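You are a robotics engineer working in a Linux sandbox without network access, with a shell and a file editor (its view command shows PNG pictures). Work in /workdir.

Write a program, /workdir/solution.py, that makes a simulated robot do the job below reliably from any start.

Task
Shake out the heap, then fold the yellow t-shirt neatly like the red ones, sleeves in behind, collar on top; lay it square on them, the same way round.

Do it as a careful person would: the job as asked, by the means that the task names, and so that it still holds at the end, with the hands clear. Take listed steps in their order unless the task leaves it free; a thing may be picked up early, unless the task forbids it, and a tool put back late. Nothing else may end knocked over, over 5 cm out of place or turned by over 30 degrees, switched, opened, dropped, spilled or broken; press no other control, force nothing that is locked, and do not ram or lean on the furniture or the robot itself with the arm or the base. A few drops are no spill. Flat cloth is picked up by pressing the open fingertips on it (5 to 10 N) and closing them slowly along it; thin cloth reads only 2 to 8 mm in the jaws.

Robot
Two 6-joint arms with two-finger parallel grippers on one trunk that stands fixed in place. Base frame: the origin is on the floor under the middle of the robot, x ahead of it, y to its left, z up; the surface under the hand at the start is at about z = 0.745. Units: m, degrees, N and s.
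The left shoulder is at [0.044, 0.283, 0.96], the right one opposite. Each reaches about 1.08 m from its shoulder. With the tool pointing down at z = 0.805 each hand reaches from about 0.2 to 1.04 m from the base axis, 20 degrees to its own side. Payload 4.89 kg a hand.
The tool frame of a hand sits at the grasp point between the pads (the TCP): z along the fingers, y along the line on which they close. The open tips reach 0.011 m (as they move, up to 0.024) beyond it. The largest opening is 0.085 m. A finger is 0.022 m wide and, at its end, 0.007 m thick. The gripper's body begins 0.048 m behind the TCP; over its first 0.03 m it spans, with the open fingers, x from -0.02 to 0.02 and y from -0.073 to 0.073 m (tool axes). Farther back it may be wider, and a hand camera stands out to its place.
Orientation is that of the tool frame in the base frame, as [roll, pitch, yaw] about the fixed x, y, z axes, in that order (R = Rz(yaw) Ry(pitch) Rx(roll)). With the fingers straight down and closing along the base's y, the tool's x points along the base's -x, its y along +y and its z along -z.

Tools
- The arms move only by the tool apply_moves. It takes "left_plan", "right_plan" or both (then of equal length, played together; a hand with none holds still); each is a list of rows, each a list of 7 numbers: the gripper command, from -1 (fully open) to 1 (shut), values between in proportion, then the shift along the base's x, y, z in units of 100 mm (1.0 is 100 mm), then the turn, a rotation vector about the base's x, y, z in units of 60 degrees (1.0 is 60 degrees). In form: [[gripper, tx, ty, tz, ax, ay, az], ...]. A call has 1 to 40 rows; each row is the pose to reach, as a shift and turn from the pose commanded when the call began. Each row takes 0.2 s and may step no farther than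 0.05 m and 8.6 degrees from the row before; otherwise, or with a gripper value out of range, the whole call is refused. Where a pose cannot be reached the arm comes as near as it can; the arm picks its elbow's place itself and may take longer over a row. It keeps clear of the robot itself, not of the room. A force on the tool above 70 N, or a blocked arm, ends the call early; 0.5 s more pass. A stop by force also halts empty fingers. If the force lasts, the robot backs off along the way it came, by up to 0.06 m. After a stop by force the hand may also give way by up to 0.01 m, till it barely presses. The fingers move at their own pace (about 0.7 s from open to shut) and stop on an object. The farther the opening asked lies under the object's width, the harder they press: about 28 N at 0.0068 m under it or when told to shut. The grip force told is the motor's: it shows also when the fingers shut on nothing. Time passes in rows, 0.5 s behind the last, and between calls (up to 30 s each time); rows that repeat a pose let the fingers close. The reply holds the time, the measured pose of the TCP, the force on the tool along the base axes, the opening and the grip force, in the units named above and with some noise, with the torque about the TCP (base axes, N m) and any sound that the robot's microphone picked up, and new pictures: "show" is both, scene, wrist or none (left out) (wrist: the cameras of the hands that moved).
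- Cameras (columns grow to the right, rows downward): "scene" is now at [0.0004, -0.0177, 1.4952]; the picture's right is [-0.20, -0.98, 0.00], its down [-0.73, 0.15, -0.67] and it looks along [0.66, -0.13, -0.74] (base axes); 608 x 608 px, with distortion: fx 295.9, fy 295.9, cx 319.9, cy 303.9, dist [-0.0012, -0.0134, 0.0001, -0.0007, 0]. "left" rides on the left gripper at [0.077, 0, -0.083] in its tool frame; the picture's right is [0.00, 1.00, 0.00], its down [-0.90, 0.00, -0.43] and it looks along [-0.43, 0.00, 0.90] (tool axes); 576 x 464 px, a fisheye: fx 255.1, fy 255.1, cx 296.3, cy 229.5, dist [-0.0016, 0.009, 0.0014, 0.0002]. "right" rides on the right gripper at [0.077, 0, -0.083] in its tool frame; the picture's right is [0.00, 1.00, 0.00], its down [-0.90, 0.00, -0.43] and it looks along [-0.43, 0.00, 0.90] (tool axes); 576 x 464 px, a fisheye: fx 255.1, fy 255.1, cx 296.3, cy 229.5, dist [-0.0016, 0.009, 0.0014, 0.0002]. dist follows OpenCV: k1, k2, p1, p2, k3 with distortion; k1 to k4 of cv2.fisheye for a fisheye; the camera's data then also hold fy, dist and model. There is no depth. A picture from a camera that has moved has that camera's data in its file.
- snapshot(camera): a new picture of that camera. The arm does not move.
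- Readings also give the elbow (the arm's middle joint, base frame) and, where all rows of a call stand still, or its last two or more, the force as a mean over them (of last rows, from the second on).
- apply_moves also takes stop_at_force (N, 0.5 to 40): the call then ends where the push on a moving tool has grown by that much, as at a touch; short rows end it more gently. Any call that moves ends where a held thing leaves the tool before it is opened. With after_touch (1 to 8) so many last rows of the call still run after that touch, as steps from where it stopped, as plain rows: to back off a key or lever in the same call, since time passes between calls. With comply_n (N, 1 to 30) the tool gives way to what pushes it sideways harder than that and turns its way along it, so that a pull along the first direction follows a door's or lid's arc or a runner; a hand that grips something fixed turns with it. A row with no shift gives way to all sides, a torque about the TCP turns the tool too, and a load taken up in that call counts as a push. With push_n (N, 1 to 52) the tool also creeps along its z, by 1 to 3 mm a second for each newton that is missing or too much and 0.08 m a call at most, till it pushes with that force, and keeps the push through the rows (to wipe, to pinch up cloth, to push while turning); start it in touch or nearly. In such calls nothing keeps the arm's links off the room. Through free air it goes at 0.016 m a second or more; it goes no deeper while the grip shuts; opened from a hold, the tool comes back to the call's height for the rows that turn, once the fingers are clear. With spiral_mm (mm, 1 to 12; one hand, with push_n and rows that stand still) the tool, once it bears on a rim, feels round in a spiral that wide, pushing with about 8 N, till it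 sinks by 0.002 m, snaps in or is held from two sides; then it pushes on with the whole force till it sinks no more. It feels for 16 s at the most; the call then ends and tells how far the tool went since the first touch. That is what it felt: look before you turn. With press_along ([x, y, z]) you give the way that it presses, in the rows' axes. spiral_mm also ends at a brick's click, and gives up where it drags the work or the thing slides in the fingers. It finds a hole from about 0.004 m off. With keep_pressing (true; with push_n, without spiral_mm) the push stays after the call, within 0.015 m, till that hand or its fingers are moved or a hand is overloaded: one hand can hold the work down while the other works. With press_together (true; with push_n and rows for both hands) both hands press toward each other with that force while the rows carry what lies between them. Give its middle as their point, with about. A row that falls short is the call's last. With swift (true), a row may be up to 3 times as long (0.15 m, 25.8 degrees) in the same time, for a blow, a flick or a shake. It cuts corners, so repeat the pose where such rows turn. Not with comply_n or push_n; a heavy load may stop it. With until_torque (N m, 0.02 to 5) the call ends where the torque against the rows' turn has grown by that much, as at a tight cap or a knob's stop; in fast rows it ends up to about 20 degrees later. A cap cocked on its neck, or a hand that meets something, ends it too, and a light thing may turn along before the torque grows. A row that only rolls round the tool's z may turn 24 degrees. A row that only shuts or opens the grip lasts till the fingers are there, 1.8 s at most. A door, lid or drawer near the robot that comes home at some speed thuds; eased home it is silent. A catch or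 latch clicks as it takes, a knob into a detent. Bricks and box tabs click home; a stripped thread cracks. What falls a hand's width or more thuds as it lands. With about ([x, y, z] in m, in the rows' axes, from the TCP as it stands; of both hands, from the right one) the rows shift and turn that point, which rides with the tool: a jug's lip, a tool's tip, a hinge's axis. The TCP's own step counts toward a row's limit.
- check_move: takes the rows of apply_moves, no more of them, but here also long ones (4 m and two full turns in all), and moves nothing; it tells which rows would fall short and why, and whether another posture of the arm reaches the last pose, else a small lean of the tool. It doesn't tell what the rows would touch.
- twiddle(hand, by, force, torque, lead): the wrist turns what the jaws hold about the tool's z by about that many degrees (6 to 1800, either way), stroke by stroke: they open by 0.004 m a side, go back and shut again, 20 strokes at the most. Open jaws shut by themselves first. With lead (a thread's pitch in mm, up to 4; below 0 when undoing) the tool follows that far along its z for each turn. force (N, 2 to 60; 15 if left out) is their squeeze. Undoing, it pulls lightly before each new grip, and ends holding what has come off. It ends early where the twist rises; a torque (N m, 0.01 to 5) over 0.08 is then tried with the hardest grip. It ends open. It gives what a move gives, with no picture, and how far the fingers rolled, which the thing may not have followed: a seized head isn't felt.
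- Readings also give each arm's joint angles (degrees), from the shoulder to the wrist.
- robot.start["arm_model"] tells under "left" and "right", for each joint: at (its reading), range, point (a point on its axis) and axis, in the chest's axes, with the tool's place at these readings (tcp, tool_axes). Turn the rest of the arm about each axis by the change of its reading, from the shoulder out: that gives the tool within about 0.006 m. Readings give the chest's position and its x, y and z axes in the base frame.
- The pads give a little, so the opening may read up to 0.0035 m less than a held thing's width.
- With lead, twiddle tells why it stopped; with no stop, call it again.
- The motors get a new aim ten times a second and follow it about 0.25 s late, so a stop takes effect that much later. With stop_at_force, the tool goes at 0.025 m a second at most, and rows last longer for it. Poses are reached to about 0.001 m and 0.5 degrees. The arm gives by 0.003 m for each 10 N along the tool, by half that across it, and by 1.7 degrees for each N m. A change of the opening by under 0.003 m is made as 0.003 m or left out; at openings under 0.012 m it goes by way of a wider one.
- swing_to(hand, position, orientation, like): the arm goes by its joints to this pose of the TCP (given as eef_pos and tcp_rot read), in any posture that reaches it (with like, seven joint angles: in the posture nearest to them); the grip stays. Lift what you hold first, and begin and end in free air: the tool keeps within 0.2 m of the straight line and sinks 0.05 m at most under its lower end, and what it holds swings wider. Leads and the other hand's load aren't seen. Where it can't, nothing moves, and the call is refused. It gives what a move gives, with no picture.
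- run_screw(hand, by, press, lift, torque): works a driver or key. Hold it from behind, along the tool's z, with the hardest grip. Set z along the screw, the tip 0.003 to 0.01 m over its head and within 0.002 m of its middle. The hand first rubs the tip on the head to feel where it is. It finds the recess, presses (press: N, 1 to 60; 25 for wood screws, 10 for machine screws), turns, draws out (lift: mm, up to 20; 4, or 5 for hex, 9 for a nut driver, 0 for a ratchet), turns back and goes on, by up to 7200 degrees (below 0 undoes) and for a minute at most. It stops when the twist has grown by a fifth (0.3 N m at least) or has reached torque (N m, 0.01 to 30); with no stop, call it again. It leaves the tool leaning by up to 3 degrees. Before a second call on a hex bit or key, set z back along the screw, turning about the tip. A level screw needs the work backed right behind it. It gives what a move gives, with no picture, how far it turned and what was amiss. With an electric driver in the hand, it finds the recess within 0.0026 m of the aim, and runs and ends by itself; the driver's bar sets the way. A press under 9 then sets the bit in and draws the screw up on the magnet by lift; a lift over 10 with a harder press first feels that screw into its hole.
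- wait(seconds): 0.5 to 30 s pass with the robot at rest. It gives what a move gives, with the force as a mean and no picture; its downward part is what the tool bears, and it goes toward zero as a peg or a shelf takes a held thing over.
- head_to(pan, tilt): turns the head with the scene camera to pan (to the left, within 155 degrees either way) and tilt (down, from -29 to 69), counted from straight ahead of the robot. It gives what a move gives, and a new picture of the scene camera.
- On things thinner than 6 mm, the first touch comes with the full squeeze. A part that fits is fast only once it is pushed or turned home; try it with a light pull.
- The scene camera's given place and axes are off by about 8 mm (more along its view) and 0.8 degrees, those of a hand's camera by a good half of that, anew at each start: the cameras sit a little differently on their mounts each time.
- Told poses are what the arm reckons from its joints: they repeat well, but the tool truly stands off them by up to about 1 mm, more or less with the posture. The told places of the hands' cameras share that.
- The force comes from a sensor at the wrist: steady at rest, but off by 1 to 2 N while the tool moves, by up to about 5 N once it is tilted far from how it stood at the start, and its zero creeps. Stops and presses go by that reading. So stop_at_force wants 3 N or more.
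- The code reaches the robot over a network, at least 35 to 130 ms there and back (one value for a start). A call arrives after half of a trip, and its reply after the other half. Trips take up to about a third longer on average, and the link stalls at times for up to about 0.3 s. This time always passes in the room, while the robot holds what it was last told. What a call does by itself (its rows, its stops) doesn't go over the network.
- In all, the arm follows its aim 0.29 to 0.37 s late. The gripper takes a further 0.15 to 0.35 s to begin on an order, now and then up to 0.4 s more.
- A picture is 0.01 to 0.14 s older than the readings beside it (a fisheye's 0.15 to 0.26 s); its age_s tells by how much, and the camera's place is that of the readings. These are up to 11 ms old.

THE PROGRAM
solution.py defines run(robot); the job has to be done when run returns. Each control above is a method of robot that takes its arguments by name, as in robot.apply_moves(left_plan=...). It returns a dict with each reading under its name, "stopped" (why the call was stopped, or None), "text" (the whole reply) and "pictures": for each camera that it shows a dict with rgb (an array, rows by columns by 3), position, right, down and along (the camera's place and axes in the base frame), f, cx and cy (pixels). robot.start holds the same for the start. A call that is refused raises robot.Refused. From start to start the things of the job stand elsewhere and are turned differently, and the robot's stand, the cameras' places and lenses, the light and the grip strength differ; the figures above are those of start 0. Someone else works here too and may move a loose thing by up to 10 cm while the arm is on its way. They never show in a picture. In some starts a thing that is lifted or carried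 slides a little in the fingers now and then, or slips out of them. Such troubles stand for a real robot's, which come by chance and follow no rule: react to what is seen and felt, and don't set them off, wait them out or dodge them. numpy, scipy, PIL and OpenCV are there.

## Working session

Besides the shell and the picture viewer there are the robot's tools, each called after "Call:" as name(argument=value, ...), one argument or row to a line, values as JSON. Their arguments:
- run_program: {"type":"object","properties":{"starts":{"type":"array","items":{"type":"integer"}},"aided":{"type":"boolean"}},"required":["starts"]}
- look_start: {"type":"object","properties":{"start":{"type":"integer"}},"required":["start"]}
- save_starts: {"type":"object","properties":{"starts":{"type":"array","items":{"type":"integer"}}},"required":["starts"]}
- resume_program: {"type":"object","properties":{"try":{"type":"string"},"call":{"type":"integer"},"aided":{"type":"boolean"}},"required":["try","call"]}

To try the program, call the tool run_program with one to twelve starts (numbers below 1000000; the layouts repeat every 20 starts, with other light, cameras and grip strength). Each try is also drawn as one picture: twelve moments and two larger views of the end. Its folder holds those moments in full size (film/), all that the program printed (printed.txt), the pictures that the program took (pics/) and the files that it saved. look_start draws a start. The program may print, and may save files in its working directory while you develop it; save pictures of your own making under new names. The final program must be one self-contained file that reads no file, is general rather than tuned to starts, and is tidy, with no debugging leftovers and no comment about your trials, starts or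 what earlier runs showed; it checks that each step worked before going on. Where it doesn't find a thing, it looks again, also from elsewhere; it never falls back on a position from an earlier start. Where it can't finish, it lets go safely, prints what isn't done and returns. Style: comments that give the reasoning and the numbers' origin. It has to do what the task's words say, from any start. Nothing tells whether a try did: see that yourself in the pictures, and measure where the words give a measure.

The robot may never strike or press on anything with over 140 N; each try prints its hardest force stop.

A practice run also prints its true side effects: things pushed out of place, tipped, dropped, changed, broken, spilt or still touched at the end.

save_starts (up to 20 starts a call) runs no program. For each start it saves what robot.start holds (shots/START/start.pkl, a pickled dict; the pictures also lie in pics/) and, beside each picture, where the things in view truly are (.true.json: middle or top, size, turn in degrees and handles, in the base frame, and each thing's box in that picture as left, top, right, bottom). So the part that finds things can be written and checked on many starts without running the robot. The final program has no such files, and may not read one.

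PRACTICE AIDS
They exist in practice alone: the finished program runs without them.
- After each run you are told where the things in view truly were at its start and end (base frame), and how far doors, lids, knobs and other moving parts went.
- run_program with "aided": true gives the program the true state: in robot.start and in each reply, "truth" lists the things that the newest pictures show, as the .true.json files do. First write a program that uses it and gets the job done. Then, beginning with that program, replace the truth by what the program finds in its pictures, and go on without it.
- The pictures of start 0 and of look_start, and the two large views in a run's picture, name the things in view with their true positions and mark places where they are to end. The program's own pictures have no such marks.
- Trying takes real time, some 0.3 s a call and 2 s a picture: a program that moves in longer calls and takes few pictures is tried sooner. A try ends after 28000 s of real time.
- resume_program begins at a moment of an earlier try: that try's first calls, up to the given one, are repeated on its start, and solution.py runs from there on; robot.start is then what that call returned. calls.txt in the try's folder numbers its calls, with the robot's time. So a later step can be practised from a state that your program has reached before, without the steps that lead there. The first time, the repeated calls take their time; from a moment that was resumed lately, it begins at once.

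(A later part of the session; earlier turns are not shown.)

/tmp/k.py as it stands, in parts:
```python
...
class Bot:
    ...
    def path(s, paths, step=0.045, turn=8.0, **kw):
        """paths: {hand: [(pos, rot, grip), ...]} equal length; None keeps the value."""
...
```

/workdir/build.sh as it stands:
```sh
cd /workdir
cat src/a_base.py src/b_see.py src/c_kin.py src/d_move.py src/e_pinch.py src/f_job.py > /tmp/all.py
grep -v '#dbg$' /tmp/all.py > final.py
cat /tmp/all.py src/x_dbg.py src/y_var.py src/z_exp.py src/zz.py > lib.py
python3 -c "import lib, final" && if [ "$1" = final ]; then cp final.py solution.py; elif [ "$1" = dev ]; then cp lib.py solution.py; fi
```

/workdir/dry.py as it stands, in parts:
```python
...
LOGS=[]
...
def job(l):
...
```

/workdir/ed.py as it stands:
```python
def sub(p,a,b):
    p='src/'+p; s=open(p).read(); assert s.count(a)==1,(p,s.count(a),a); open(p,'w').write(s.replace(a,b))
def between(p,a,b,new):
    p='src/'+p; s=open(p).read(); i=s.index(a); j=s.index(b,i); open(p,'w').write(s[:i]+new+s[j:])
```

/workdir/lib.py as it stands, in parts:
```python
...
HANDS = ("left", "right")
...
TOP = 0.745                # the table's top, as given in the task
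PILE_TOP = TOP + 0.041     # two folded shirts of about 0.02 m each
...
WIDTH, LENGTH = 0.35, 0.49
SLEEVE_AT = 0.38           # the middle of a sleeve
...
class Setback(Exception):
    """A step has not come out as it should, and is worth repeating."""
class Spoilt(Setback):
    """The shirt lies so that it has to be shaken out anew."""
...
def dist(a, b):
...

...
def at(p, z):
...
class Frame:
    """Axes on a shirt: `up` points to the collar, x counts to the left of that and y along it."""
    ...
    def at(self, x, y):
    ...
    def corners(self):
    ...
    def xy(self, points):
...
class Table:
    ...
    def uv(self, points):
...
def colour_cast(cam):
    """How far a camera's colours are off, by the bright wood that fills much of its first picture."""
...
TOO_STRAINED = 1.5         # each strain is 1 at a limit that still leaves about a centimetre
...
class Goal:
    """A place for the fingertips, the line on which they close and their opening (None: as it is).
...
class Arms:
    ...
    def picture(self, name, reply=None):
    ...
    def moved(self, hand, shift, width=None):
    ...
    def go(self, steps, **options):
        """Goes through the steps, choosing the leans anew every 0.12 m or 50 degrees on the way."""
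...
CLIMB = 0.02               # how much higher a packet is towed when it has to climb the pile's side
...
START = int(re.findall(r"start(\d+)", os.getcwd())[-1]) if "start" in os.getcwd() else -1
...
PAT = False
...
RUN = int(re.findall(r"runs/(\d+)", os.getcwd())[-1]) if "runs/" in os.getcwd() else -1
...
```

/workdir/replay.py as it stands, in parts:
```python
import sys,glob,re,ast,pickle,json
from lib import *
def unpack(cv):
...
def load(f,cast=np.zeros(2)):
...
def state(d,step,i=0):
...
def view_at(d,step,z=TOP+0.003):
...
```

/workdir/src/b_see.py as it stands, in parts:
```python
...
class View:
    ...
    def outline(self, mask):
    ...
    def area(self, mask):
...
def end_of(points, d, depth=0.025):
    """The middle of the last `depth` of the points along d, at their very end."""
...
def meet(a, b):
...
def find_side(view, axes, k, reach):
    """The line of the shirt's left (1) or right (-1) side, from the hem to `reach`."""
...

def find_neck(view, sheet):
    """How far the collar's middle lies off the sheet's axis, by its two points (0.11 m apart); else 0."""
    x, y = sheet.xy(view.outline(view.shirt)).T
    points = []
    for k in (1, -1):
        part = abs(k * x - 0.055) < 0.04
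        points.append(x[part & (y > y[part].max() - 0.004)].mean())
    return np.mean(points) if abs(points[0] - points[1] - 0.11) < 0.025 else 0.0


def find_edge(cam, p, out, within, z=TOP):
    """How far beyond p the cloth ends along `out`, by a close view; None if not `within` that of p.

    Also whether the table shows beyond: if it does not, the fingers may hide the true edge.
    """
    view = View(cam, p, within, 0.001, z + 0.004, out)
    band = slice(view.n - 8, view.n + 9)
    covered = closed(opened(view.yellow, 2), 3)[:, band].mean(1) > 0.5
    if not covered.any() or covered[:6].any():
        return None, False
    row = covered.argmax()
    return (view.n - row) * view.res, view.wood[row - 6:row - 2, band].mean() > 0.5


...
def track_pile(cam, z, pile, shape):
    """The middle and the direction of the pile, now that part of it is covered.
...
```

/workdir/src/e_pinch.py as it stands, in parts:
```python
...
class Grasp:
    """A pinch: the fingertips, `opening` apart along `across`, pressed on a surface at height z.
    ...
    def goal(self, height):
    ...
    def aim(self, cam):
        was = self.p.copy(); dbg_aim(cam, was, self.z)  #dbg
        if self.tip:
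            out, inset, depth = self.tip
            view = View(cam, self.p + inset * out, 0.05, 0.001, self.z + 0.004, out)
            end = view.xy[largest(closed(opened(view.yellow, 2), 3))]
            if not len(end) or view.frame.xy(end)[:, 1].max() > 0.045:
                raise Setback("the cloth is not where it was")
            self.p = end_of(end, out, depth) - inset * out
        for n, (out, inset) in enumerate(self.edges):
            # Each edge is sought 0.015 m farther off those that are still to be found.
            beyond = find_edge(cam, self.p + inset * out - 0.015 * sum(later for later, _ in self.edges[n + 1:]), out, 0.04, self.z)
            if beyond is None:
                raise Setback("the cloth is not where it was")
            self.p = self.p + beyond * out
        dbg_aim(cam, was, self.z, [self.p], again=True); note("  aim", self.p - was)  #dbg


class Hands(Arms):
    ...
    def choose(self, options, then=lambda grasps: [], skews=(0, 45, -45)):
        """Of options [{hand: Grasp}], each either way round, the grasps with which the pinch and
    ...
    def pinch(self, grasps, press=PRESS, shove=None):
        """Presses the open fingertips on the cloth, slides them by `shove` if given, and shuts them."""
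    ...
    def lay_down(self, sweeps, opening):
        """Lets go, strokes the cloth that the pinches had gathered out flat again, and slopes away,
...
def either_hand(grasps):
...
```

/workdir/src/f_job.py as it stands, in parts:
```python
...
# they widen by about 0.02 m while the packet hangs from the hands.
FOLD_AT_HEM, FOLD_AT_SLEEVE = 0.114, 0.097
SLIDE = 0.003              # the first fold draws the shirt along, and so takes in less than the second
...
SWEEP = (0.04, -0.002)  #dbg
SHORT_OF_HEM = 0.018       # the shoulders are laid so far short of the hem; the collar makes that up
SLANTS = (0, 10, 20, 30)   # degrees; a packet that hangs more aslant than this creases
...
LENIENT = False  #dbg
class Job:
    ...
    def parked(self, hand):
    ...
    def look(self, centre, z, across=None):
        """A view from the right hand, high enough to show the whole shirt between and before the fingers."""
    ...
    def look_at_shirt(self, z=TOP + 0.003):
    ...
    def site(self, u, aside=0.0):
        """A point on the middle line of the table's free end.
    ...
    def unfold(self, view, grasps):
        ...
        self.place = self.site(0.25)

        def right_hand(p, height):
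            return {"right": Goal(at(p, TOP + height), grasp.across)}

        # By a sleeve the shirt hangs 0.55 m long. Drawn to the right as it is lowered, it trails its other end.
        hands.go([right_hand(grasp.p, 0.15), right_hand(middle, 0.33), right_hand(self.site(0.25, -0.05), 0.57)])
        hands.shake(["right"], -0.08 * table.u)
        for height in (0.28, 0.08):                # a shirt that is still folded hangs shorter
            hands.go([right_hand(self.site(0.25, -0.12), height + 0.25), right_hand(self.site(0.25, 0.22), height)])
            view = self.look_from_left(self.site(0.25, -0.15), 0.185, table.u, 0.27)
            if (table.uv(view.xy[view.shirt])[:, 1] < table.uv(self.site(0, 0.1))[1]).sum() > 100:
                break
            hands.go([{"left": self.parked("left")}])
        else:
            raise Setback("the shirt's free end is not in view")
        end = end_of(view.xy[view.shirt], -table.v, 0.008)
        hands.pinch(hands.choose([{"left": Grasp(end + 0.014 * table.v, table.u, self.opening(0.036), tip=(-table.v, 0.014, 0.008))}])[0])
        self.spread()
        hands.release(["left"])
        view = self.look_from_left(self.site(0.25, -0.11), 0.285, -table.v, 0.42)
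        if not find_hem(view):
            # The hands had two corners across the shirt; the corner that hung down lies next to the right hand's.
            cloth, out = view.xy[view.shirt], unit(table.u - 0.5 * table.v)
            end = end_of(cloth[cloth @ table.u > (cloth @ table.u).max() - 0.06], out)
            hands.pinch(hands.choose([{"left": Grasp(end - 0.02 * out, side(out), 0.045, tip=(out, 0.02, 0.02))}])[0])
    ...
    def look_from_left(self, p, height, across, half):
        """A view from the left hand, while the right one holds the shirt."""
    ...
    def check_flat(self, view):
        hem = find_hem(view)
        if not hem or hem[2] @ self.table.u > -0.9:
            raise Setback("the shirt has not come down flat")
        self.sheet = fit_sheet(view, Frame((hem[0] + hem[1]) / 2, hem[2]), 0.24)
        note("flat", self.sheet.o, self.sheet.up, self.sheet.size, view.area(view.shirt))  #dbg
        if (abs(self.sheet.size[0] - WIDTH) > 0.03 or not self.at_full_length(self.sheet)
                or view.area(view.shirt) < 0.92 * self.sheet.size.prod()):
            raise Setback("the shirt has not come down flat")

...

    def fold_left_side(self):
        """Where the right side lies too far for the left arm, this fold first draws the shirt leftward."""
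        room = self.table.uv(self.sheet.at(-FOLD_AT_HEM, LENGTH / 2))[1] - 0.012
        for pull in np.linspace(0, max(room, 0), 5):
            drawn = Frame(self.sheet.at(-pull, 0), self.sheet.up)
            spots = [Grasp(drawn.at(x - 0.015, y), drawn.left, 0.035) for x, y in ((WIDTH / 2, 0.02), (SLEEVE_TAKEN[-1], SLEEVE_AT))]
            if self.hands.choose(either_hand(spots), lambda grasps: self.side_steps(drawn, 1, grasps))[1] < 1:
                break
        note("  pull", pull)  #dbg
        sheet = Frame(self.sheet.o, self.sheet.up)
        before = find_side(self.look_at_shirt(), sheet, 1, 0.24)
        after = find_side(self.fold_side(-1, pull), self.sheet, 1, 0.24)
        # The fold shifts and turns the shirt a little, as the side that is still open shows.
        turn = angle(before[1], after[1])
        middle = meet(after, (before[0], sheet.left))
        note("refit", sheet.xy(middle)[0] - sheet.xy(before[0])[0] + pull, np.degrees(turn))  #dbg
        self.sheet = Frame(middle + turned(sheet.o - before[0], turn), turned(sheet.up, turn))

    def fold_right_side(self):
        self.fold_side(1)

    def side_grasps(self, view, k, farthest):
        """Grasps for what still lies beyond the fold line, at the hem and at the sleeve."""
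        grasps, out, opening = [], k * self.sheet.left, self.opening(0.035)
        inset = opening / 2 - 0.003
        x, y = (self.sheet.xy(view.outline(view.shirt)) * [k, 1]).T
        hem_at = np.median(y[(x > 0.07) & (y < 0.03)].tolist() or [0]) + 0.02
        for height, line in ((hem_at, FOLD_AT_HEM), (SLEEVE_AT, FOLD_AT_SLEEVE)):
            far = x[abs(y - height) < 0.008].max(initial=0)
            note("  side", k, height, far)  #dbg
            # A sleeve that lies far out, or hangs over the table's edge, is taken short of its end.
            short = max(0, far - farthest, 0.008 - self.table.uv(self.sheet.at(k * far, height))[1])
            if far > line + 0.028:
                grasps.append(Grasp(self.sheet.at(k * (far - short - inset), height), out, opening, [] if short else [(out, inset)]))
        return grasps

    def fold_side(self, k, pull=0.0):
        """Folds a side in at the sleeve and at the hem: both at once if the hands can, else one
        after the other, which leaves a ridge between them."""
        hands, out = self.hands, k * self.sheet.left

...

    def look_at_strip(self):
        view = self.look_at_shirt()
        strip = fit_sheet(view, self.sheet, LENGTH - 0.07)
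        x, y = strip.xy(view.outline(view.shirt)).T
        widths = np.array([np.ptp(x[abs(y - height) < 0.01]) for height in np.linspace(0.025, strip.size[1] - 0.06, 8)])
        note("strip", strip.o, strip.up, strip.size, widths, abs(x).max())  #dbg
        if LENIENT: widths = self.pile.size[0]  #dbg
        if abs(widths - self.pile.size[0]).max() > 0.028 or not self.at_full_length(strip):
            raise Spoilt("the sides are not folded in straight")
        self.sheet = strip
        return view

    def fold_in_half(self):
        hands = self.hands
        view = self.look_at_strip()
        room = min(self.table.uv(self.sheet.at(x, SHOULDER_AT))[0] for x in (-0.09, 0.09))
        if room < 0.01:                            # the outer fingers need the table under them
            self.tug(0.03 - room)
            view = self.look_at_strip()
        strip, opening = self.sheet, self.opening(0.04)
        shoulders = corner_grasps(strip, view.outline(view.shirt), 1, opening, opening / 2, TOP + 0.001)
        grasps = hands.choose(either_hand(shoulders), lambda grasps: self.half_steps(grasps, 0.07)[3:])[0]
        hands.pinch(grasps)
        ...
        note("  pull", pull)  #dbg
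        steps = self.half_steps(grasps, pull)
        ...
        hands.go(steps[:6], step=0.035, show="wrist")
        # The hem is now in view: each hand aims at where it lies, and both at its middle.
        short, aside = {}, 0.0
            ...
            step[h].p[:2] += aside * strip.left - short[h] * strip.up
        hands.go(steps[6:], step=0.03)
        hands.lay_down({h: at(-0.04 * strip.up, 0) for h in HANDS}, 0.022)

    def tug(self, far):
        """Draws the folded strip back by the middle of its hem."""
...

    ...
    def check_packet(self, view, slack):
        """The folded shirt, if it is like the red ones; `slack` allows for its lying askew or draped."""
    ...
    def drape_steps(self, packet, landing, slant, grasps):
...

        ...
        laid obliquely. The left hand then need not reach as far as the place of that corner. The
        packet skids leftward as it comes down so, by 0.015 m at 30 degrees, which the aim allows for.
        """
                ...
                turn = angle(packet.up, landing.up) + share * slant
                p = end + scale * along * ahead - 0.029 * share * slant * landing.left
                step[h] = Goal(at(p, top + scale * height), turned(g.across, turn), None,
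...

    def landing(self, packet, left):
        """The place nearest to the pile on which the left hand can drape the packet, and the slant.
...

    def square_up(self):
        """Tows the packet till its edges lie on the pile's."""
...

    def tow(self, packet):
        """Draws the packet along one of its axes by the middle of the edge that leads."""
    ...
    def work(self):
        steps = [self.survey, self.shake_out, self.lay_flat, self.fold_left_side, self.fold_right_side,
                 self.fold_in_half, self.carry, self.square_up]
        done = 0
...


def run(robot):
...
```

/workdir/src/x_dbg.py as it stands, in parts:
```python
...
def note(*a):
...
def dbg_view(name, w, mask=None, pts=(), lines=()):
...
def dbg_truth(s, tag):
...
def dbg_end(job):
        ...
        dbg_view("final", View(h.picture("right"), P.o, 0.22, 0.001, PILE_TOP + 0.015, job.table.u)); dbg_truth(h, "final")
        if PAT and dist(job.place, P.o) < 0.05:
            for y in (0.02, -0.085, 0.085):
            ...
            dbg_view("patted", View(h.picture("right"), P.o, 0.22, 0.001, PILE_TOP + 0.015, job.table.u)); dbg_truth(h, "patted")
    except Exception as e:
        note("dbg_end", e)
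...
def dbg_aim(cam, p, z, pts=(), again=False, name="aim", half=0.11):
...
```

View /workdir/v/a.jpg

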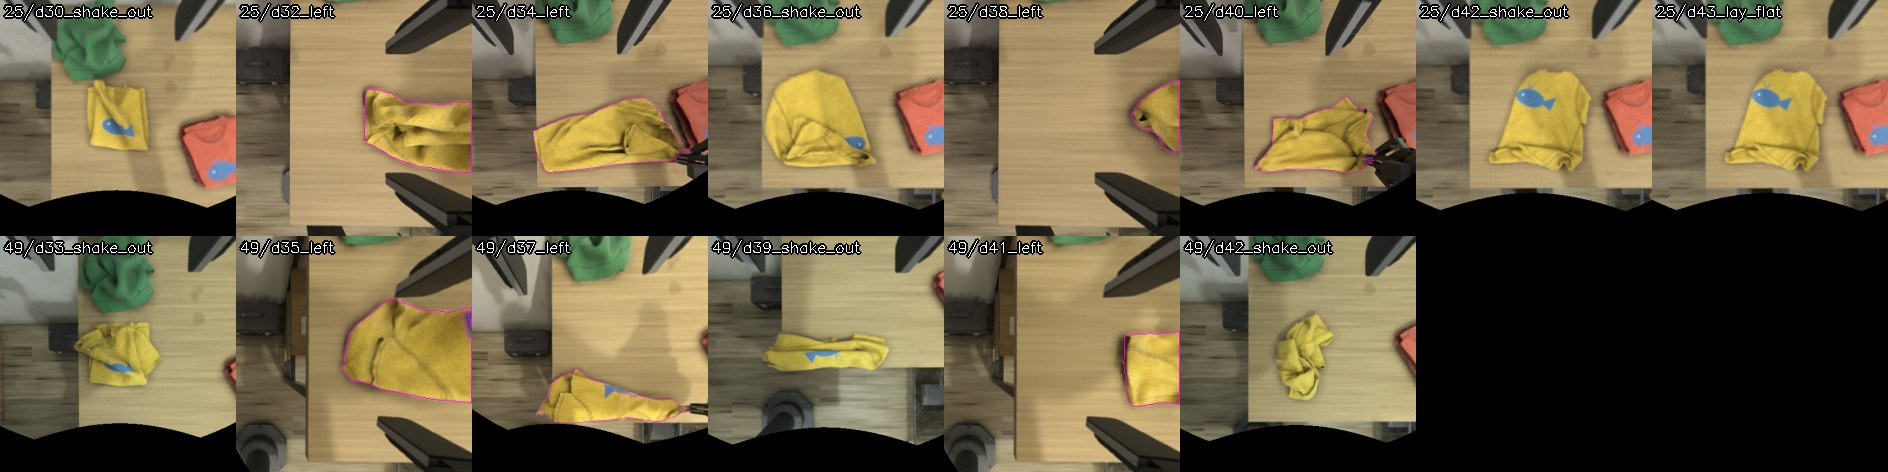

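```bash
cd /workdir && cat > /tmp/e4.py <<'EOF'
import sys; sys.path.insert(0,'/workdir')
from ed import *
between('b_see.py','def find_neck(','def find_edge(','''def toward_neck(view, sheet):
    """The same axes, turned to point at the collar's middle if its two tips (0.11 m apart) show."""
    x, y = sheet.xy(view.outline(view.shirt)).T
    tips = [x[part & (y > y[part].max() - 0.004)].mean() for part in (abs(x - 0.055) < 0.04, abs(x + 0.055) < 0.04)]
    neck = np.mean(tips) if abs(tips[0] - tips[1] - 0.11) < 0.025 else 0.0
    note("  neck", neck, np.array(tips))  #dbg
    return Frame(sheet.o, sheet.at(neck, LENGTH) - sheet.o, sheet.size)


''')
sub('e_pinch.py','''out, 0.04, self.z)
''','''out, 0.04, self.z)[0]
''')
between('f_job.py','        for height in (0.28, 0.08):','        hands.pinch(hands.choose([{"left": Grasp(end + 0.014','''        for height in (0.28, 0.18, 0.08):          # a shirt that is still folded hangs shorter
            hands.go([right_hand(self.site(0.25, v), z) for v, z in ((-0.1, 0.55), (-0.12, height + 0.25), (0.22, height))])
            view = self.look_from_left(self.site(0.25, -0.15), 0.185, table.u, 0.27)
            if (table.uv(view.xy[view.shirt])[:, 1] < table.uv(self.site(0, 0.1 if height < 0.1 else -0.02))[1]).sum() > 30:
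                break
            hands.go([{"left": self.parked("left")}])
        else:
            raise Setback("the shirt's free end is not in view")
        end = end_of(view.xy[view.shirt], -table.v, 0.008)
''')
sub('f_job.py','''            raise Setback("the shirt has not come down flat")

    def at_full''','''            raise Setback("the shirt has not come down flat")
        self.sheet = toward_neck(view, self.sheet)

    def at_full''')
between('f_job.py','    def fold_left_side(self):','    def look_at_strip(self):','''    def fold_left_side(self):
        """Where the right side lies too far for the left arm, this fold first draws the shirt leftward."""
        room = self.table.uv(self.sheet.at(-FOLD_AT_HEM, LENGTH / 2))[1] - 0.012
        for pull in np.linspace(0, max(room, 0), 5):
            drawn = Frame(self.sheet.at(-pull, 0), self.sheet.up)
            spots = [Grasp(drawn.at(x - 0.015, y), drawn.left, 0.035) for x, y in ((WIDTH / 2, 0.02), (SLEEVE_ROOT, SLEEVE_AT))]
            if self.hands.choose(either_hand(spots), lambda grasps: self.side_steps(drawn, 1, grasps))[1] < 1:
                break
        note("  pull", pull)  #dbg
        origin, hem = self.sheet.o, (self.sheet.at(0, 0.04), self.sheet.left)
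        before = meet(find_side(self.look_at_shirt(), self.sheet, 1, 0.24), hem)
        view = self.fold_side(-1, pull)
        # The fold shifts and turns the shirt a little, as the collar and the side still open show.
        after = meet(find_side(view, self.sheet, 1, 0.24), hem)
        note("refit", (after - before) @ self.sheet.left + pull)  #dbg
        self.sheet = toward_neck(view, Frame(origin + after - before, self.sheet.up))

    def fold_right_side(self):
        self.fold_side(1)

    def side_grasps(self, view, k, farthest=np.inf):
        """Grasps for what still lies beyond the fold line, at the hem and at the sleeve."""
        grasps, out, opening = [], k * self.sheet.left, self.opening(0.035)
        inset = opening / 2 - 0.003
        x, y = (self.sheet.xy(view.outline(view.shirt)) * [k, 1]).T
        hem_at = np.median(y[(x > 0.07) & (y < 0.03)].tolist() or [0]) + 0.02
        for height, line in ((hem_at, FOLD_AT_HEM), (SLEEVE_AT, FOLD_AT_SLEEVE)):
            far = x[abs(y - height) < 0.008].max(initial=0)
            note("  side", k, height, far)  #dbg
            # A sleeve that hangs over the table's edge is taken where it still lies on the top.
            short = max(0, far - farthest, 0.008 - self.table.uv(self.sheet.at(k * far, height))[1])
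            if far > line + 0.032:
                grasps.append(Grasp(self.sheet.at(k * (far - short - inset), height), out, opening, [] if short else [(out, inset)]))
        return grasps

    def fold_side(self, k, pull=0.0):
        """Folds a side in at the hem and at the sleeve, with both hands at once if they can.

        One after the other leaves a ridge between the two places. So a sleeve whose end lies too
        far for the left hand is taken at its root, after the right hand has turned a long end in.
        """
        hands, out = self.hands, k * self.sheet.left

        def then(grasps):
            return self.side_steps(self.sheet, k, grasps, pull * (len(grasps) == 2), line)

        for _ in range(5):
            view = self.look_at_shirt()
            spots, strain, line = self.side_grasps(view, k), np.inf, FOLD_AT_SLEEVE
            if not spots:
                return view
            if len(spots) == 2:
                grasps, strain = hands.choose(either_hand(spots), then)
                nearer = self.side_grasps(view, k, SLEEVE_ROOT)
                if strain > 1 and dist(nearer[1].p, spots[1].p) > 0.03:
                    spots, strain, line = spots[1:], np.inf, SLEEVE_ROOT - 0.012
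                elif strain > 1:
                    grasps, strain = hands.choose(either_hand(nearer), then)
            if strain > TOO_STRAINED:
                grasps = hands.choose([{h: spots[0]} for h in HANDS], then)[0]
                hands.go([{h: self.parked(h) for h in HANDS if h not in grasps}])
            hands.pinch(grasps)
            hands.go(then(grasps), step=0.03)
            if len(grasps) == 2:
                self.sheet.o, self.place, pull = self.sheet.o + pull * out, self.place + pull * out, 0.0
            # Only the hem is stroked flat; on the thick sleeve the fingers would drag the collar along.
            hands.lay_down({h: at(-0.04 * out, -0.002) if self.sheet.xy(g.p)[1] < LENGTH / 2 else at(-0.01 * out, 0.003)
                            for h, g in grasps.items()}, 0.02)
        raise Spoilt("a side does not stay folded")

    def side_steps(self, sheet, k, grasps, pull=0.0, at_sleeve=FOLD_AT_SLEEVE):
        """Outward by `pull`, then half a circle about the fold line, flattened by a fifth so that
        the cloth stays slack. The hem's corner ends 0.006 m farther up, so that it cannot peep out."""
        steps = [{} for _ in range(7)]
        for h, g in grasps.items():
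            x, y = sheet.xy(g.p)
            line, up = (at_sleeve + k * SLIDE, 0) if y > LENGTH / 2 else (FOLD_AT_HEM + k * SLIDE, 0.006)
            radius = max(k * x - g.opening / 2 * abs(g.across @ sheet.left) - line, 0.012)
            for step, t in zip(steps, np.arange(7) / 6):
                out = line + radius * np.cos(np.pi * t) + 0.006 * t if t else k * x
                height = max(0.008, 0.002 + 0.012 * t + 0.8 * radius * np.sin(np.pi * t))
                step[h] = Goal(at(sheet.at(k * (pull + out), y + t * up), TOP + height), g.across)
        return steps if pull else steps[1:]

''')
between('f_job.py','FOLD_AT_HEM, FOLD_AT_SLEEVE =','SHORT_OF_HEM =','''FOLD_AT_HEM, FOLD_AT_SLEEVE = 0.111, 0.098
SLIDE = 0.003              # the second fold shifts the shirt more than the first, and so takes in more
SLEEVE_ROOT = 0.195        # the nearest place at which a pinch still takes the sleeve, not the body
''')
between('f_job.py','        # The hem is now in view: each hand','        hands.go(steps[6:], step=0.03)','''        shift = self.hem_offset(strip, pull, np.mean([strip.xy(g.p)[0] for g in grasps.values()]))
        for step, h in itertools.product(steps[6:], HANDS):
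            step[h].p[:2] += shift
''')
sub('f_job.py','''    def tug(self, far):''','''    def hem_offset(self, strip, y, x):
        """How far the middle of the hem lies from where it is expected, as both hands now see it."""
        beyond, aside = [], []
        for k, h in zip((-1, 1), HANDS):
            cam = self.hands.picture(h)
            hems = [find_edge(cam, strip.at(k * off, y), -strip.up, 0.06) for off in (0.015, 0.045, 0.075)]
            beyond += [far for far, bare in hems if bare]
            far, bare = find_edge(cam, strip.at(k * strip.size[0] / 2, y + 0.06), k * strip.left, 0.04)
            aside.append(k * far if bare else 0)
            dbg_aim(cam, strip.at(k * 0.07, y + 0.05), TOP, name="hem"); note("  hem", [(f and round(f, 3), bool(b)) for f, b in hems], far, bare, x)  #dbg
        return (np.mean(aside) - x) * strip.left - np.median(beyond or [0]) * strip.up

    def tug(self, far):''')
sub('f_job.py','''by 0.015 m at 30 degrees, which the aim allows for.''','''by 0.02 m at 30 degrees, which the aim allows for.''')
sub('f_job.py','- 0.029 * share * slant * landing.left','- (0.01 + 0.029 * share) * slant * landing.left')
between('f_job.py','    def square_up(self):','    def tow(self, packet):','''    def look_at_stack(self, slack):
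        """The packet, and how far its corners lie from the pile's."""
        view = self.look(self.pile.o, PILE_TOP + 0.015)
        self.pile.o, self.pile.up = track_pile(view.cam, PILE_TOP - 0.006, self.pile, self.pile_shape)
        dbg_view("stack", view, None, lines=[self.pile.corners()]); dbg_truth(self.hands, "stack"); note("tracked", self.pile.o, self.pile.up)  #dbg
        if view.area(view.shirt) > 0.02 and dist(view.xy[view.shirt].mean(0), self.pile.o) > 0.2:
            self.place = view.xy[view.shirt].mean(0)
            view = self.look_at_shirt(TOP + 0.012)
        if LENIENT: slack = 0.03  #dbg
        packet = self.check_packet(view, slack)
        self.place = packet.o
        off = abs(self.pile.xy(packet.corners()) - self.pile.xy(self.pile.corners())).max()
        note("  off", off, self.pile.xy(packet.o))  #dbg
        return packet, off

    def square_up(self):
        """Tows the packet till its edges lie on the pile's."""
        for _ in range(4):
            packet, off = self.look_at_stack(0.03)
            # The task allows 0.025 m. A tow ruffles the packet, and can only mend a shift of the whole.
            if off < 0.023 or abs(self.pile.xy(packet.o)).max() < 0.012:
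                return
            self.tow(packet)

    def pat_flat(self):
        """Pats down the sleeves inside the packet, and the four corners that were pinched."""
        hands = self.hands
        spots = [self.pile.at(x, y) for x, y in ((0.065, -0.08), (-0.065, -0.08), (-0.045, 0.02), (0, 0.02),
                                                 (0.045, 0.02), (0.065, 0.08), (-0.065, 0.08))]
        across = hands.choose([{"right": Grasp(self.pile.o, self.pile.up, 0.035, z=PILE_TOP)}])[0]["right"].across
        rise = []
        for spot in spots:
            pat = Grasp(spot, across, 0.035, z=PILE_TOP)
            hands.go(rise + [{"right": pat.goal(z)} for z in (0.06, 0.03)])
            hands.run([{"right": hands.moved("right", -0.028 * Z)}], stop_at_force=10)
            rise = [{"right": pat.goal(0.06)}]
        if self.look_at_stack(0.003)[1] > 0.027 + LENIENT:  #dbg
            raise Spoilt("the shirt does not lie square on the pile")  #dbg
        return  #dbg
        if self.look_at_stack(0.003)[1] > 0.027:
            raise Spoilt("the shirt does not lie square on the pile")

''')
sub('f_job.py','self.carry, self.square_up]','self.carry, self.square_up, self.pat_flat]')
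between('x_dbg.py','        if PAT and','    except Exception','')
EOF
python3 /tmp/e4.py && sed -i 's/SLEEVE_TAKEN\[-1\]/SLEEVE_ROOT/' dry.py && sh build.sh && python3 dry.py 9 16 18 15 2 3 17 1 4 7 11 13 14 0
```

```text
9 [ 0.44 -0.18] 0 0.19 hem 0.46 spull 0.05 side1 0.5 {'lspan': (0.4, 1)} skew -0.8 pull 0 0.2 land [0.285 0.007] 0 slant 10 t 21.6
16 [ 0.37 -0.1 ] 45 0.22 hem 0.49 spull 0.0 side1 0.5 {'lshelf': (0.4, 3), 'lspan': (0.5, 4)} skew -0.8 pull 0 0.1 land [0.034 0.031] 16 slant 20 carry 1.0 {'ltop': (0.8, 9)} skew 0.0 t 7.7
18 [ 0.37 -0.1 ] 45 0.23 hem 0.49 spull 0.0 side1 0.8 {'lspan': (0.7, 1), 'lshelf': (0.6, 4)} skew -0.8 pull 0 0.1 land [0.013 0.013] 8 slant 30 carry 0.9 {'lspan': (0.5, 9), 'ltop': (0.4, 9)} skew 0.0 t 7.6
15 [0.45 0.06] 0 0.23 hem 0.49 spull 0.0 pull 0 0.0 land [ 0.087 -0.022] 0 slant 30 carry 0.9 {'lspan': (0.9, 5)} skew 0.0 t 5.8
2 [0.4  0.08] 0 0.2 hem 0.49 spull 0.0 pull 0 0.0 land [0. 0.] 0 slant 30 carry 0.9 {'lspan': (0.9, 5)} skew 0.0 t 5.4
3 [0.4  0.07] -1 0.23 hem 0.49 spull 0.0 pull 0 0.0 land [0.007 0.007] 4 slant 20 carry 1.0 {'ltop': (0.8, 9)} skew 0.0 t 5.4
17 [0.4  0.02] 0 0.23 hem 0.49 spull 0.0 side1 0.7 {'crowd': (0.6, 0)} skew 0.0 pull 0 0.0 land [ 0.009 -0.005] 0 slant 30 carry 0.9 {'lspan': (0.6, 5), 'ltop': (0.4, 9)} skew 0.0 t 5.6
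1 [0.45 0.22] 0 0.23 hem 0.49 spull 0.0 pull 0 0.0 land [0. 0.] 0 slant 20 t 5.3
4 [0.23 0.11] 0 0.23 hem 0.49 spull 0.0 pull 0 0.0 land [0. 0.] 0 slant 30 t 5.4
7 [0.35 0.21] 0 0.21 hem 0.49 spull 0.0 pull 0 0.0 land [0. 0.] 0 slant 0 t 5.3
11 [0.4  0.18] 0 0.23 hem 0.49 spull 0.0 pull 0 0.0 land [0. 0.] 0 slant 10 t 5.2
13 [0.26 0.12] 0 0.23 hem 0.49 spull 0.0 pull 0 0.0 land [0. 0.] 0 slant 10 t 5.3
14 [0.35 0.32] 0 0.23 hem 0.49 spull 0.0 pull 0 0.0 land [0. 0.] 0 slant 0 t 5.3
0 [0.35 0.11] 0 0.23 hem 0.49 spull 0.0 pull 0 0.0 land [0. 0.] 0 slant 10 t 5.1
```

```bash
cd /workdir && cat > src/y_var.py <<'EOF'
MOST_SETBACKS = 3
MAX_CLOCK = 380
LENIENT = True
EOF
cat > src/zz.py <<'EOF'
EXPS = {}
VARS = {109: dict(CLIMB=0.04)}
globals().update(VARS.get(START, {})); globals().update(EXPS.get(RUN, {}))
EOF
sed -i 's/^from lib import \*$/from lib import */' necktest.py; sh build.sh dev; python3 - <<'EOF'
from replay import *
d='runs/031_start37'
s,v=view_at(d,'fold_right_side'); print(toward_neck(v,s['sheet']).up, s['sheet'].up)
import dry
j=dry.job(17); j.sheet=s['sheet']; print([g.p for g in j.side_grasps(v,1)],[g.p for g in j.side_grasps(v,1,SLEEVE_ROOT)])
s=state(d,'carry')
class H: pass
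for n in range(70,95):
    f=f'{d}/pics/{n:03d}_'
    if os.path.exists(f+'left.png') and os.path.exists(f+'right.png') and 0.94<load(f+'right')['position'][2]<1.0:
        j.hands.picture=lambda h: load(f+h,colour_cast(load(f'{d}/pics/000_{h}')))
        print(n,j.hem_offset(s['sheet'],0,0),dry.LOGS[-2:])
EOF
grep "  hem" runs/031_start37/log.txt
```

```text
  neck -0.006 [0.049, -0.062]
[-0.99989005 -0.01482865] [-0.99961692 -0.02767678]
[array([ 0.87222708, -0.36433757]), array([ 0.51425139, -0.40872452])] [array([ 0.87222708, -0.36433757]), array([ 0.51385275, -0.39432645])]
86 [-0.00400802  0.00096737] [('  hem', [(np.float64(-0.006), True), (np.float64(-0.004), True), (np.float64(-0.002), True)], np.float64(0.006), np.True_, 0), ('  hem', [(np.float64(-0.004), True), (np.float64(-0.003), True), (np.float64(-0.004), True)], np.float64(0.004), np.True_, 0)]
  hem -0.004 -0.111 -0.071
  hem -0.003 0.11 0.08
```

Call:
run_program(
  starts=[89,109,76,78,43,40,46,47,50,51,52,53],
  aided=true,
)

```text
start 89: the program ran to its end; ended at 393 s after 141 calls; force stops 0; side effects: none; picture: runs/032_start89/film.png
truly, at the start (base frame, m): yellow t-shirt middle [0.771, -0.343, 0.777], its own corners (two of the hem, then the upper outer ends) [[0.77, -0.282, 0.746], [0.799, -0.345, 0.746], [0.729, -0.441, 0.749], [0.729, -0.358, 0.746]], the middle of its top edge [0.735, -0.347, 0.804], 18% lying open; folded red t-shirt middle [0.703, -0.851, 0.776], turned -62.0 degrees; folded red t-shirt middle [0.709, -0.842, 0.755], turned -64.0 degrees
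truly, at the end (base frame, m): yellow t-shirt middle [0.536, -0.312, 0.755], its own corners (two of the hem, then the upper outer ends) [[0.541, -0.329, 0.773], [0.485, -0.58, 0.751], [0.614, -0.229, 0.76], [0.701, -0.247, 0.746]], the middle of its top edge [0.528, -0.142, 0.701], 35% lying open; folded red t-shirt middle [0.709, -0.842, 0.755], turned -64.0 degrees; folded red t-shirt middle [0.703, -0.851, 0.776], turned -62.0 degrees
truly, parts that move: white mailer left inner wall turns from 90 (shut) to 0 (open) degrees: 0 at the start, 0 to 0 on the way, 0 at the end
Setback in square_up: the shirt is not folded neatly
cut short

start 109: the program ran to its end; ended at 309 s after 116 calls; force stops 0; side effects: none; picture: runs/032_start109/film.png
truly, at the start (base frame, m): yellow t-shirt middle [0.771, -0.343, 0.777], its own corners (two of the hem, then the upper outer ends) [[0.77, -0.282, 0.746], [0.799, -0.345, 0.746], [0.729, -0.441, 0.749], [0.729, -0.358, 0.746]], the middle of its top edge [0.735, -0.347, 0.804], 18% lying open
truly, at the end (base frame, m): yellow t-shirt middle [0.698, -0.856, 0.8], its own corners (two of the hem, then the upper outer ends) [[0.793, -0.758, 0.796], [0.799, -0.859, 0.788], [0.706, -0.938, 0.806], [0.66, -0.78, 0.803]], the middle of its top edge [0.797, -0.834, 0.795], 25% lying open; folded red t-shirt middle [0.705, -0.855, 0.776], turned -61.0 degrees; folded red t-shirt middle [0.709, -0.843, 0.755], turned -64.0 degrees
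truly, parts that move: white mailer left inner wall turns from 90 (shut) to 0 (open) degrees: 0 at the start, 0 to 0 on the way, 0 at the end
The yellow shirt lies folded on the pile.

start 76: the program ran to its end; ended at 383 s after 141 calls; force stops 0; side effects: none; picture: runs/032_start76/film.png
truly, at the start (base frame, m): yellow t-shirt middle [0.75, 0.051, 0.777], its own corners (two of the hem, then the upper outer ends) [[0.695, 0.077, 0.746], [0.764, 0.075, 0.746], [0.819, -0.03, 0.749], [0.745, 0.006, 0.746]], the middle of its top edge [0.738, 0.018, 0.804], 18% lying open; switch base leaflet middle [0.648, 0.524, 1.213], turned -45.0 degrees
truly, at the end (base frame, m): yellow t-shirt middle [0.643, -0.137, 0.756], its own corners (two of the hem, then the upper outer ends) [[0.739, -0.367, 0.761], [0.802, -0.251, 0.747], [0.729, 0.089, 0.746], [0.621, -0.038, 0.755]], the middle of its top edge [0.462, -0.016, 0.747], 52% lying open
truly, parts that move: white mailer left outer wall turns from 90 (shut) to 0 (open) degrees: -0 at the start, -0 to -0 on the way, -0 at the end; white mailer left inner wall turns from 90 (shut) to 0 (open) degrees: 0 at the start, 0 to 0 on the way, 0 at the end
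Setback in carry: the shirt is not folded neatly
cut short

start 78: the program ran to its end; ended at 272 s after 100 calls; force stops 0; side effects: none; picture: runs/032_start78/film.png
truly, at the start (base frame, m): yellow t-shirt middle [0.739, 0.029, 0.777], its own corners (two of the hem, then the upper outer ends) [[0.679, 0.039, 0.746], [0.746, 0.055, 0.746], [0.826, -0.032, 0.749], [0.745, -0.016, 0.746]], the middle of its top edge [0.735, -0.007, 0.804], 18% lying open; switch base leaflet middle [0.648, 0.524, 1.213], turned -45.0 degrees
truly, at the end (base frame, m): yellow t-shirt middle [0.93, -0.378, 0.798], its own corners (two of the hem, then the upper outer ends) [[1.017, -0.272, 0.797], [1.064, -0.348, 0.805], [0.952, -0.422, 0.797], [0.875, -0.332, 0.796]], the middle of its top edge [1.02, -0.327, 0.792], 28% lying open; folded red t-shirt middle [0.938, -0.377, 0.776], turned -63.0 degrees; folded red t-shirt middle [0.944, -0.369, 0.755], turned -66.0 degrees
truly, parts that move: white mailer left wall top turns from 90 (shut) to 0 (open) degrees: 0 at the start, 0 to 0 on the way, 0 at the end; white mailer left inner wall turns from 90 (shut) to 0 (open) degrees: 0 at the start, 0 to 0 on the way, 0 at the end
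The yellow shirt lies folded on the pile.

start 43: the program ran to its end; ended at 251 s after 98 calls; force stops 0; side effects: none; picture: runs/032_start43/film.png
truly, at the start (base frame, m): yellow t-shirt middle [0.736, -0.114, 0.777], its own corners (two of the hem, then the upper outer ends) [[0.697, -0.067, 0.746], [0.759, -0.098, 0.746], [0.765, -0.216, 0.749], [0.713, -0.152, 0.746]], the middle of its top edge [0.711, -0.139, 0.804], 18% lying open; switch base leaflet middle [1.029, 0.312, 1.213], turned -90.0 degrees; folded red t-shirt middle [0.628, -0.582, 0.776], turned -62.0 degrees; folded red t-shirt middle [0.634, -0.573, 0.755], turned -65.0 degrees
truly, at the end (base frame, m): yellow t-shirt middle [0.626, -0.598, 0.797], its own corners (two of the hem, then the upper outer ends) [[0.736, -0.497, 0.792], [0.764, -0.574, 0.795], [0.665, -0.655, 0.796], [0.584, -0.533, 0.796]], the middle of its top edge [0.713, -0.547, 0.792], 29% lying open; folded red t-shirt middle [0.628, -0.582, 0.776], turned -62.0 degrees; folded red t-shirt middle [0.634, -0.573, 0.755], turned -65.0 degrees
truly, parts that move: white mailer left inner wall turns from 90 (shut) to 0 (open) degrees: 0 at the start, 0 to 0 on the way, 0 at the end
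The yellow shirt lies folded on the pile.

start 40: the program ran to its end; ended at 246 s after 97 calls; force stops 0; side effects: none; picture: runs/032_start40/film.png
truly, at the start (base frame, m): yellow t-shirt middle [0.667, -0.001, 0.777], its own corners (two of the hem, then the upper outer ends) [[0.635, 0.05, 0.746], [0.692, 0.011, 0.746], [0.681, -0.107, 0.748], [0.639, -0.036, 0.746]], the middle of its top edge [0.639, -0.023, 0.804], 18% lying open; folded red t-shirt middle [0.543, -0.503, 0.776], turned -98.0 degrees; folded red t-shirt middle [0.553, -0.507, 0.755], turned -100.0 degrees; switch base leaflet middle [0.979, 0.362, 1.213], turned -90.0 degrees
truly, at the end (base frame, m): yellow t-shirt middle [0.536, -0.5, 0.797], its own corners (two of the hem, then the upper outer ends) [[0.659, -0.473, 0.798], [0.646, -0.591, 0.795], [0.55, -0.534, 0.797], [0.554, -0.401, 0.808]], the middle of its top edge [0.646, -0.514, 0.794], 29% lying open; folded red t-shirt middle [0.543, -0.503, 0.776], turned -98.0 degrees; folded red t-shirt middle [0.553, -0.507, 0.755], turned -100.0 degrees
truly, parts that move: white mailer left inner wall turns from 90 (shut) to 0 (open) degrees: 0 at the start, 0 to 0 on the way, 0 at the end
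The yellow shirt lies folded on the pile.

start 46: the program ran to its end; ended at 253 s after 96 calls; force stops 0; side effects: none; picture: runs/032_start46/film.png
truly, at the start (base frame, m): yellow t-shirt middle [0.724, 0.041, 0.777], its own corners (two of the hem, then the upper outer ends) [[0.718, 0.102, 0.746], [0.751, 0.041, 0.746], [0.688, -0.059, 0.748], [0.682, 0.023, 0.746]], the middle of its top edge [0.688, 0.035, 0.804], 18% lying open; folded red t-shirt middle [0.67, -0.473, 0.776], turned -77.0 degrees
truly, at the end (base frame, m): yellow t-shirt middle [0.668, -0.473, 0.798], its own corners (two of the hem, then the upper outer ends) [[0.793, -0.404, 0.791], [0.813, -0.495, 0.792], [0.688, -0.545, 0.808], [0.63, -0.404, 0.795]], the middle of its top edge [0.765, -0.442, 0.804], 28% lying open; folded red t-shirt middle [0.67, -0.473, 0.776], turned -77.0 degrees; folded red t-shirt middle [0.68, -0.46, 0.755], turned -79.0 degrees
truly, parts that move: white mailer left inner wall turns from 90 (shut) to 0 (open) degrees: 0 at the start, 0 to 0 on the way, 0 at the end
The yellow shirt lies folded on the pile.

start 47: the program ran to its end; ended at 254 s after 98 calls; force stops 0; side effects: none; picture: runs/032_start47/film.png
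truly, at the start (base frame, m): yellow t-shirt middle [0.665, 0.096, 0.777], its own corners (two of the hem, then the upper outer ends) [[0.64, 0.151, 0.746], [0.691, 0.105, 0.746], [0.665, -0.011, 0.749], [0.632, 0.065, 0.746]], the middle of its top edge [0.634, 0.078, 0.804], 18% lying open; folded red t-shirt middle [0.611, -0.389, 0.776], turned -60.0 degrees; folded red t-shirt middle [0.617, -0.381, 0.755], turned -63.0 degrees; switch base leaflet middle [0.979, 0.462, 1.213], turned -90.0 degrees
truly, at the end (base frame, m): yellow t-shirt middle [0.602, -0.393, 0.798], its own corners (two of the hem, then the upper outer ends) [[0.69, -0.316, 0.8], [0.742, -0.372, 0.796], [0.643, -0.472, 0.806], [0.552, -0.334, 0.796]], the middle of its top edge [0.681, -0.325, 0.808], 28% lying open; folded red t-shirt middle [0.611, -0.389, 0.776], turned -60.0 degrees; folded red t-shirt middle [0.617, -0.381, 0.755], turned -63.0 degrees
truly, parts that move: white mailer left inner wall turns from 90 (shut) to 0 (open) degrees: 0 at the start, 0 to 0 on the way, 0 at the end
The yellow shirt lies folded on the pile.

start 50: the program ran to its end; ended at 265 s after 95 calls; force stops 0; side effects: none; picture: runs/032_start50/film.png
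truly, at the start (base frame, m): yellow t-shirt middle [0.61, 0.264, 0.777], its own corners (two of the hem, then the upper outer ends) [[0.597, 0.324, 0.746], [0.637, 0.267, 0.746], [0.585, 0.16, 0.749], [0.57, 0.242, 0.746]], the middle of its top edge [0.575, 0.254, 0.804], 18% lying open; folded red t-shirt middle [0.428, -0.213, 0.776], turned -104.0 degrees; folded red t-shirt middle [0.438, -0.214, 0.755], turned -107.0 degrees
truly, at the end (base frame, m): yellow t-shirt middle [0.426, -0.221, 0.796], its own corners (two of the hem, then the upper outer ends) [[0.564, -0.234, 0.795], [0.528, -0.343, 0.784], [0.457, -0.225, 0.791], [0.472, -0.14, 0.796]], the middle of its top edge [0.516, -0.259, 0.792], 30% lying open; folded red t-shirt middle [0.428, -0.213, 0.776], turned -104.0 degrees; folded red t-shirt middle [0.438, -0.214, 0.755], turned -107.0 degrees
truly, parts that move: white mailer left inner wall turns from 90 (shut) to 0 (open) degrees: 0 at the start, 0 to 0 on the way, 0 at the end
The yellow shirt lies folded on the pile.

start 51: the program ran to its end; ended at 241 s after 96 calls; force stops 0; side effects: none; picture: runs/032_start51/film.png
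truly, at the start (base frame, m): yellow t-shirt middle [0.69, 0.034, 0.777], its own corners (two of the hem, then the upper outer ends) [[0.649, 0.079, 0.746], [0.712, 0.05, 0.746], [0.722, -0.068, 0.749], [0.668, -0.006, 0.746]], the middle of its top edge [0.665, 0.008, 0.804], 18% lying open; folded red t-shirt middle [0.59, -0.472, 0.776], turned -81.0 degrees; folded red t-shirt middle [0.602, -0.461, 0.755], turned -84.0 degrees
truly, at the end (base frame, m): yellow t-shirt middle [0.587, -0.477, 0.798], its own corners (two of the hem, then the upper outer ends) [[0.701, -0.436, 0.796], [0.713, -0.501, 0.793], [0.617, -0.538, 0.803], [0.59, -0.41, 0.798]], the middle of its top edge [0.694, -0.454, 0.797], 26% lying open; folded red t-shirt middle [0.59, -0.472, 0.776], turned -81.0 degrees; folded red t-shirt middle [0.602, -0.461, 0.755], turned -84.0 degrees
truly, parts that move: white mailer left inner wall turns from 90 (shut) to 0 (open) degrees: 0 at the start, 0 to 0 on the way, 0 at the end
The yellow shirt lies folded on the pile.

start 52: the program ran to its end; ended at 255 s after 97 calls; force stops 0; side effects: none; picture: runs/032_start52/film.png
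truly, at the start (base frame, m): yellow t-shirt middle [0.541, -0.096, 0.777], its own corners (two of the hem, then the upper outer ends) [[0.509, -0.043, 0.746], [0.565, -0.084, 0.746], [0.552, -0.202, 0.748], [0.511, -0.13, 0.746]], the middle of its top edge [0.511, -0.117, 0.804], 18% lying open; switch base leaflet middle [0.829, 0.312, 1.213], turned -90.0 degrees; green shorts middle [0.851, -0.085, 0.776], its own corners (two of the hem, then the upper outer ends) [[0.888, -0.116, 0.746], [0.925, -0.019, 0.747], [0.734, -0.02, 0.747], [0.809, -0.139, 0.747]], the middle of its top edge [0.75, -0.172, 0.746], 22% lying open
truly, at the end (base frame, m): yellow t-shirt middle [0.396, -0.605, 0.798], its own corners (two of the hem, then the upper outer ends) [[0.524, -0.598, 0.792], [0.504, -0.684, 0.804], [0.425, -0.622, 0.792], [0.449, -0.531, 0.803]], the middle of its top edge [0.498, -0.651, 0.793], 28% lying open; folded red t-shirt middle [0.402, -0.609, 0.776], turned -110.0 degrees; folded red t-shirt middle [0.412, -0.607, 0.755], turned -112.0 degrees
truly, parts that move: white mailer left inner wall turns from 90 (shut) to 0 (open) degrees: 0 at the start, 0 to 0 on the way, 0 at the end
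The yellow shirt lies folded on the pile.

start 53: the program ran to its end; ended at 242 s after 96 calls; force stops 0; side effects: none; picture: runs/032_start53/film.png
truly, at the start (base frame, m): yellow t-shirt middle [0.551, -0.036, 0.777], its own corners (two of the hem, then the upper outer ends) [[0.513, 0.012, 0.746], [0.574, -0.021, 0.746], [0.576, -0.14, 0.748], [0.526, -0.074, 0.746]], the middle of its top edge [0.524, -0.06, 0.804], 18% lying open; switch base leaflet middle [0.879, 0.362, 1.213], turned -90.0 degrees; folded red t-shirt middle [0.426, -0.532, 0.776], turned -98.0 degrees; folded red t-shirt middle [0.436, -0.536, 0.755], turned -101.0 degrees
truly, at the end (base frame, m): yellow t-shirt middle [0.42, -0.539, 0.797], its own corners (two of the hem, then the upper outer ends) [[0.553, -0.525, 0.797], [0.54, -0.592, 0.804], [0.418, -0.629, 0.801], [0.419, -0.497, 0.795]], the middle of its top edge [0.528, -0.551, 0.795], 28% lying open; folded red t-shirt middle [0.426, -0.532, 0.776], turned -98.0 degrees; folded red t-shirt middle [0.436, -0.536, 0.755], turned -101.0 degrees
truly, parts that move: white mailer left inner wall turns from 90 (shut) to 0 (open) degrees: 0 at the start, 0 to 0 on the way, 0 at the end
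The yellow shirt lies folded on the pile.
```

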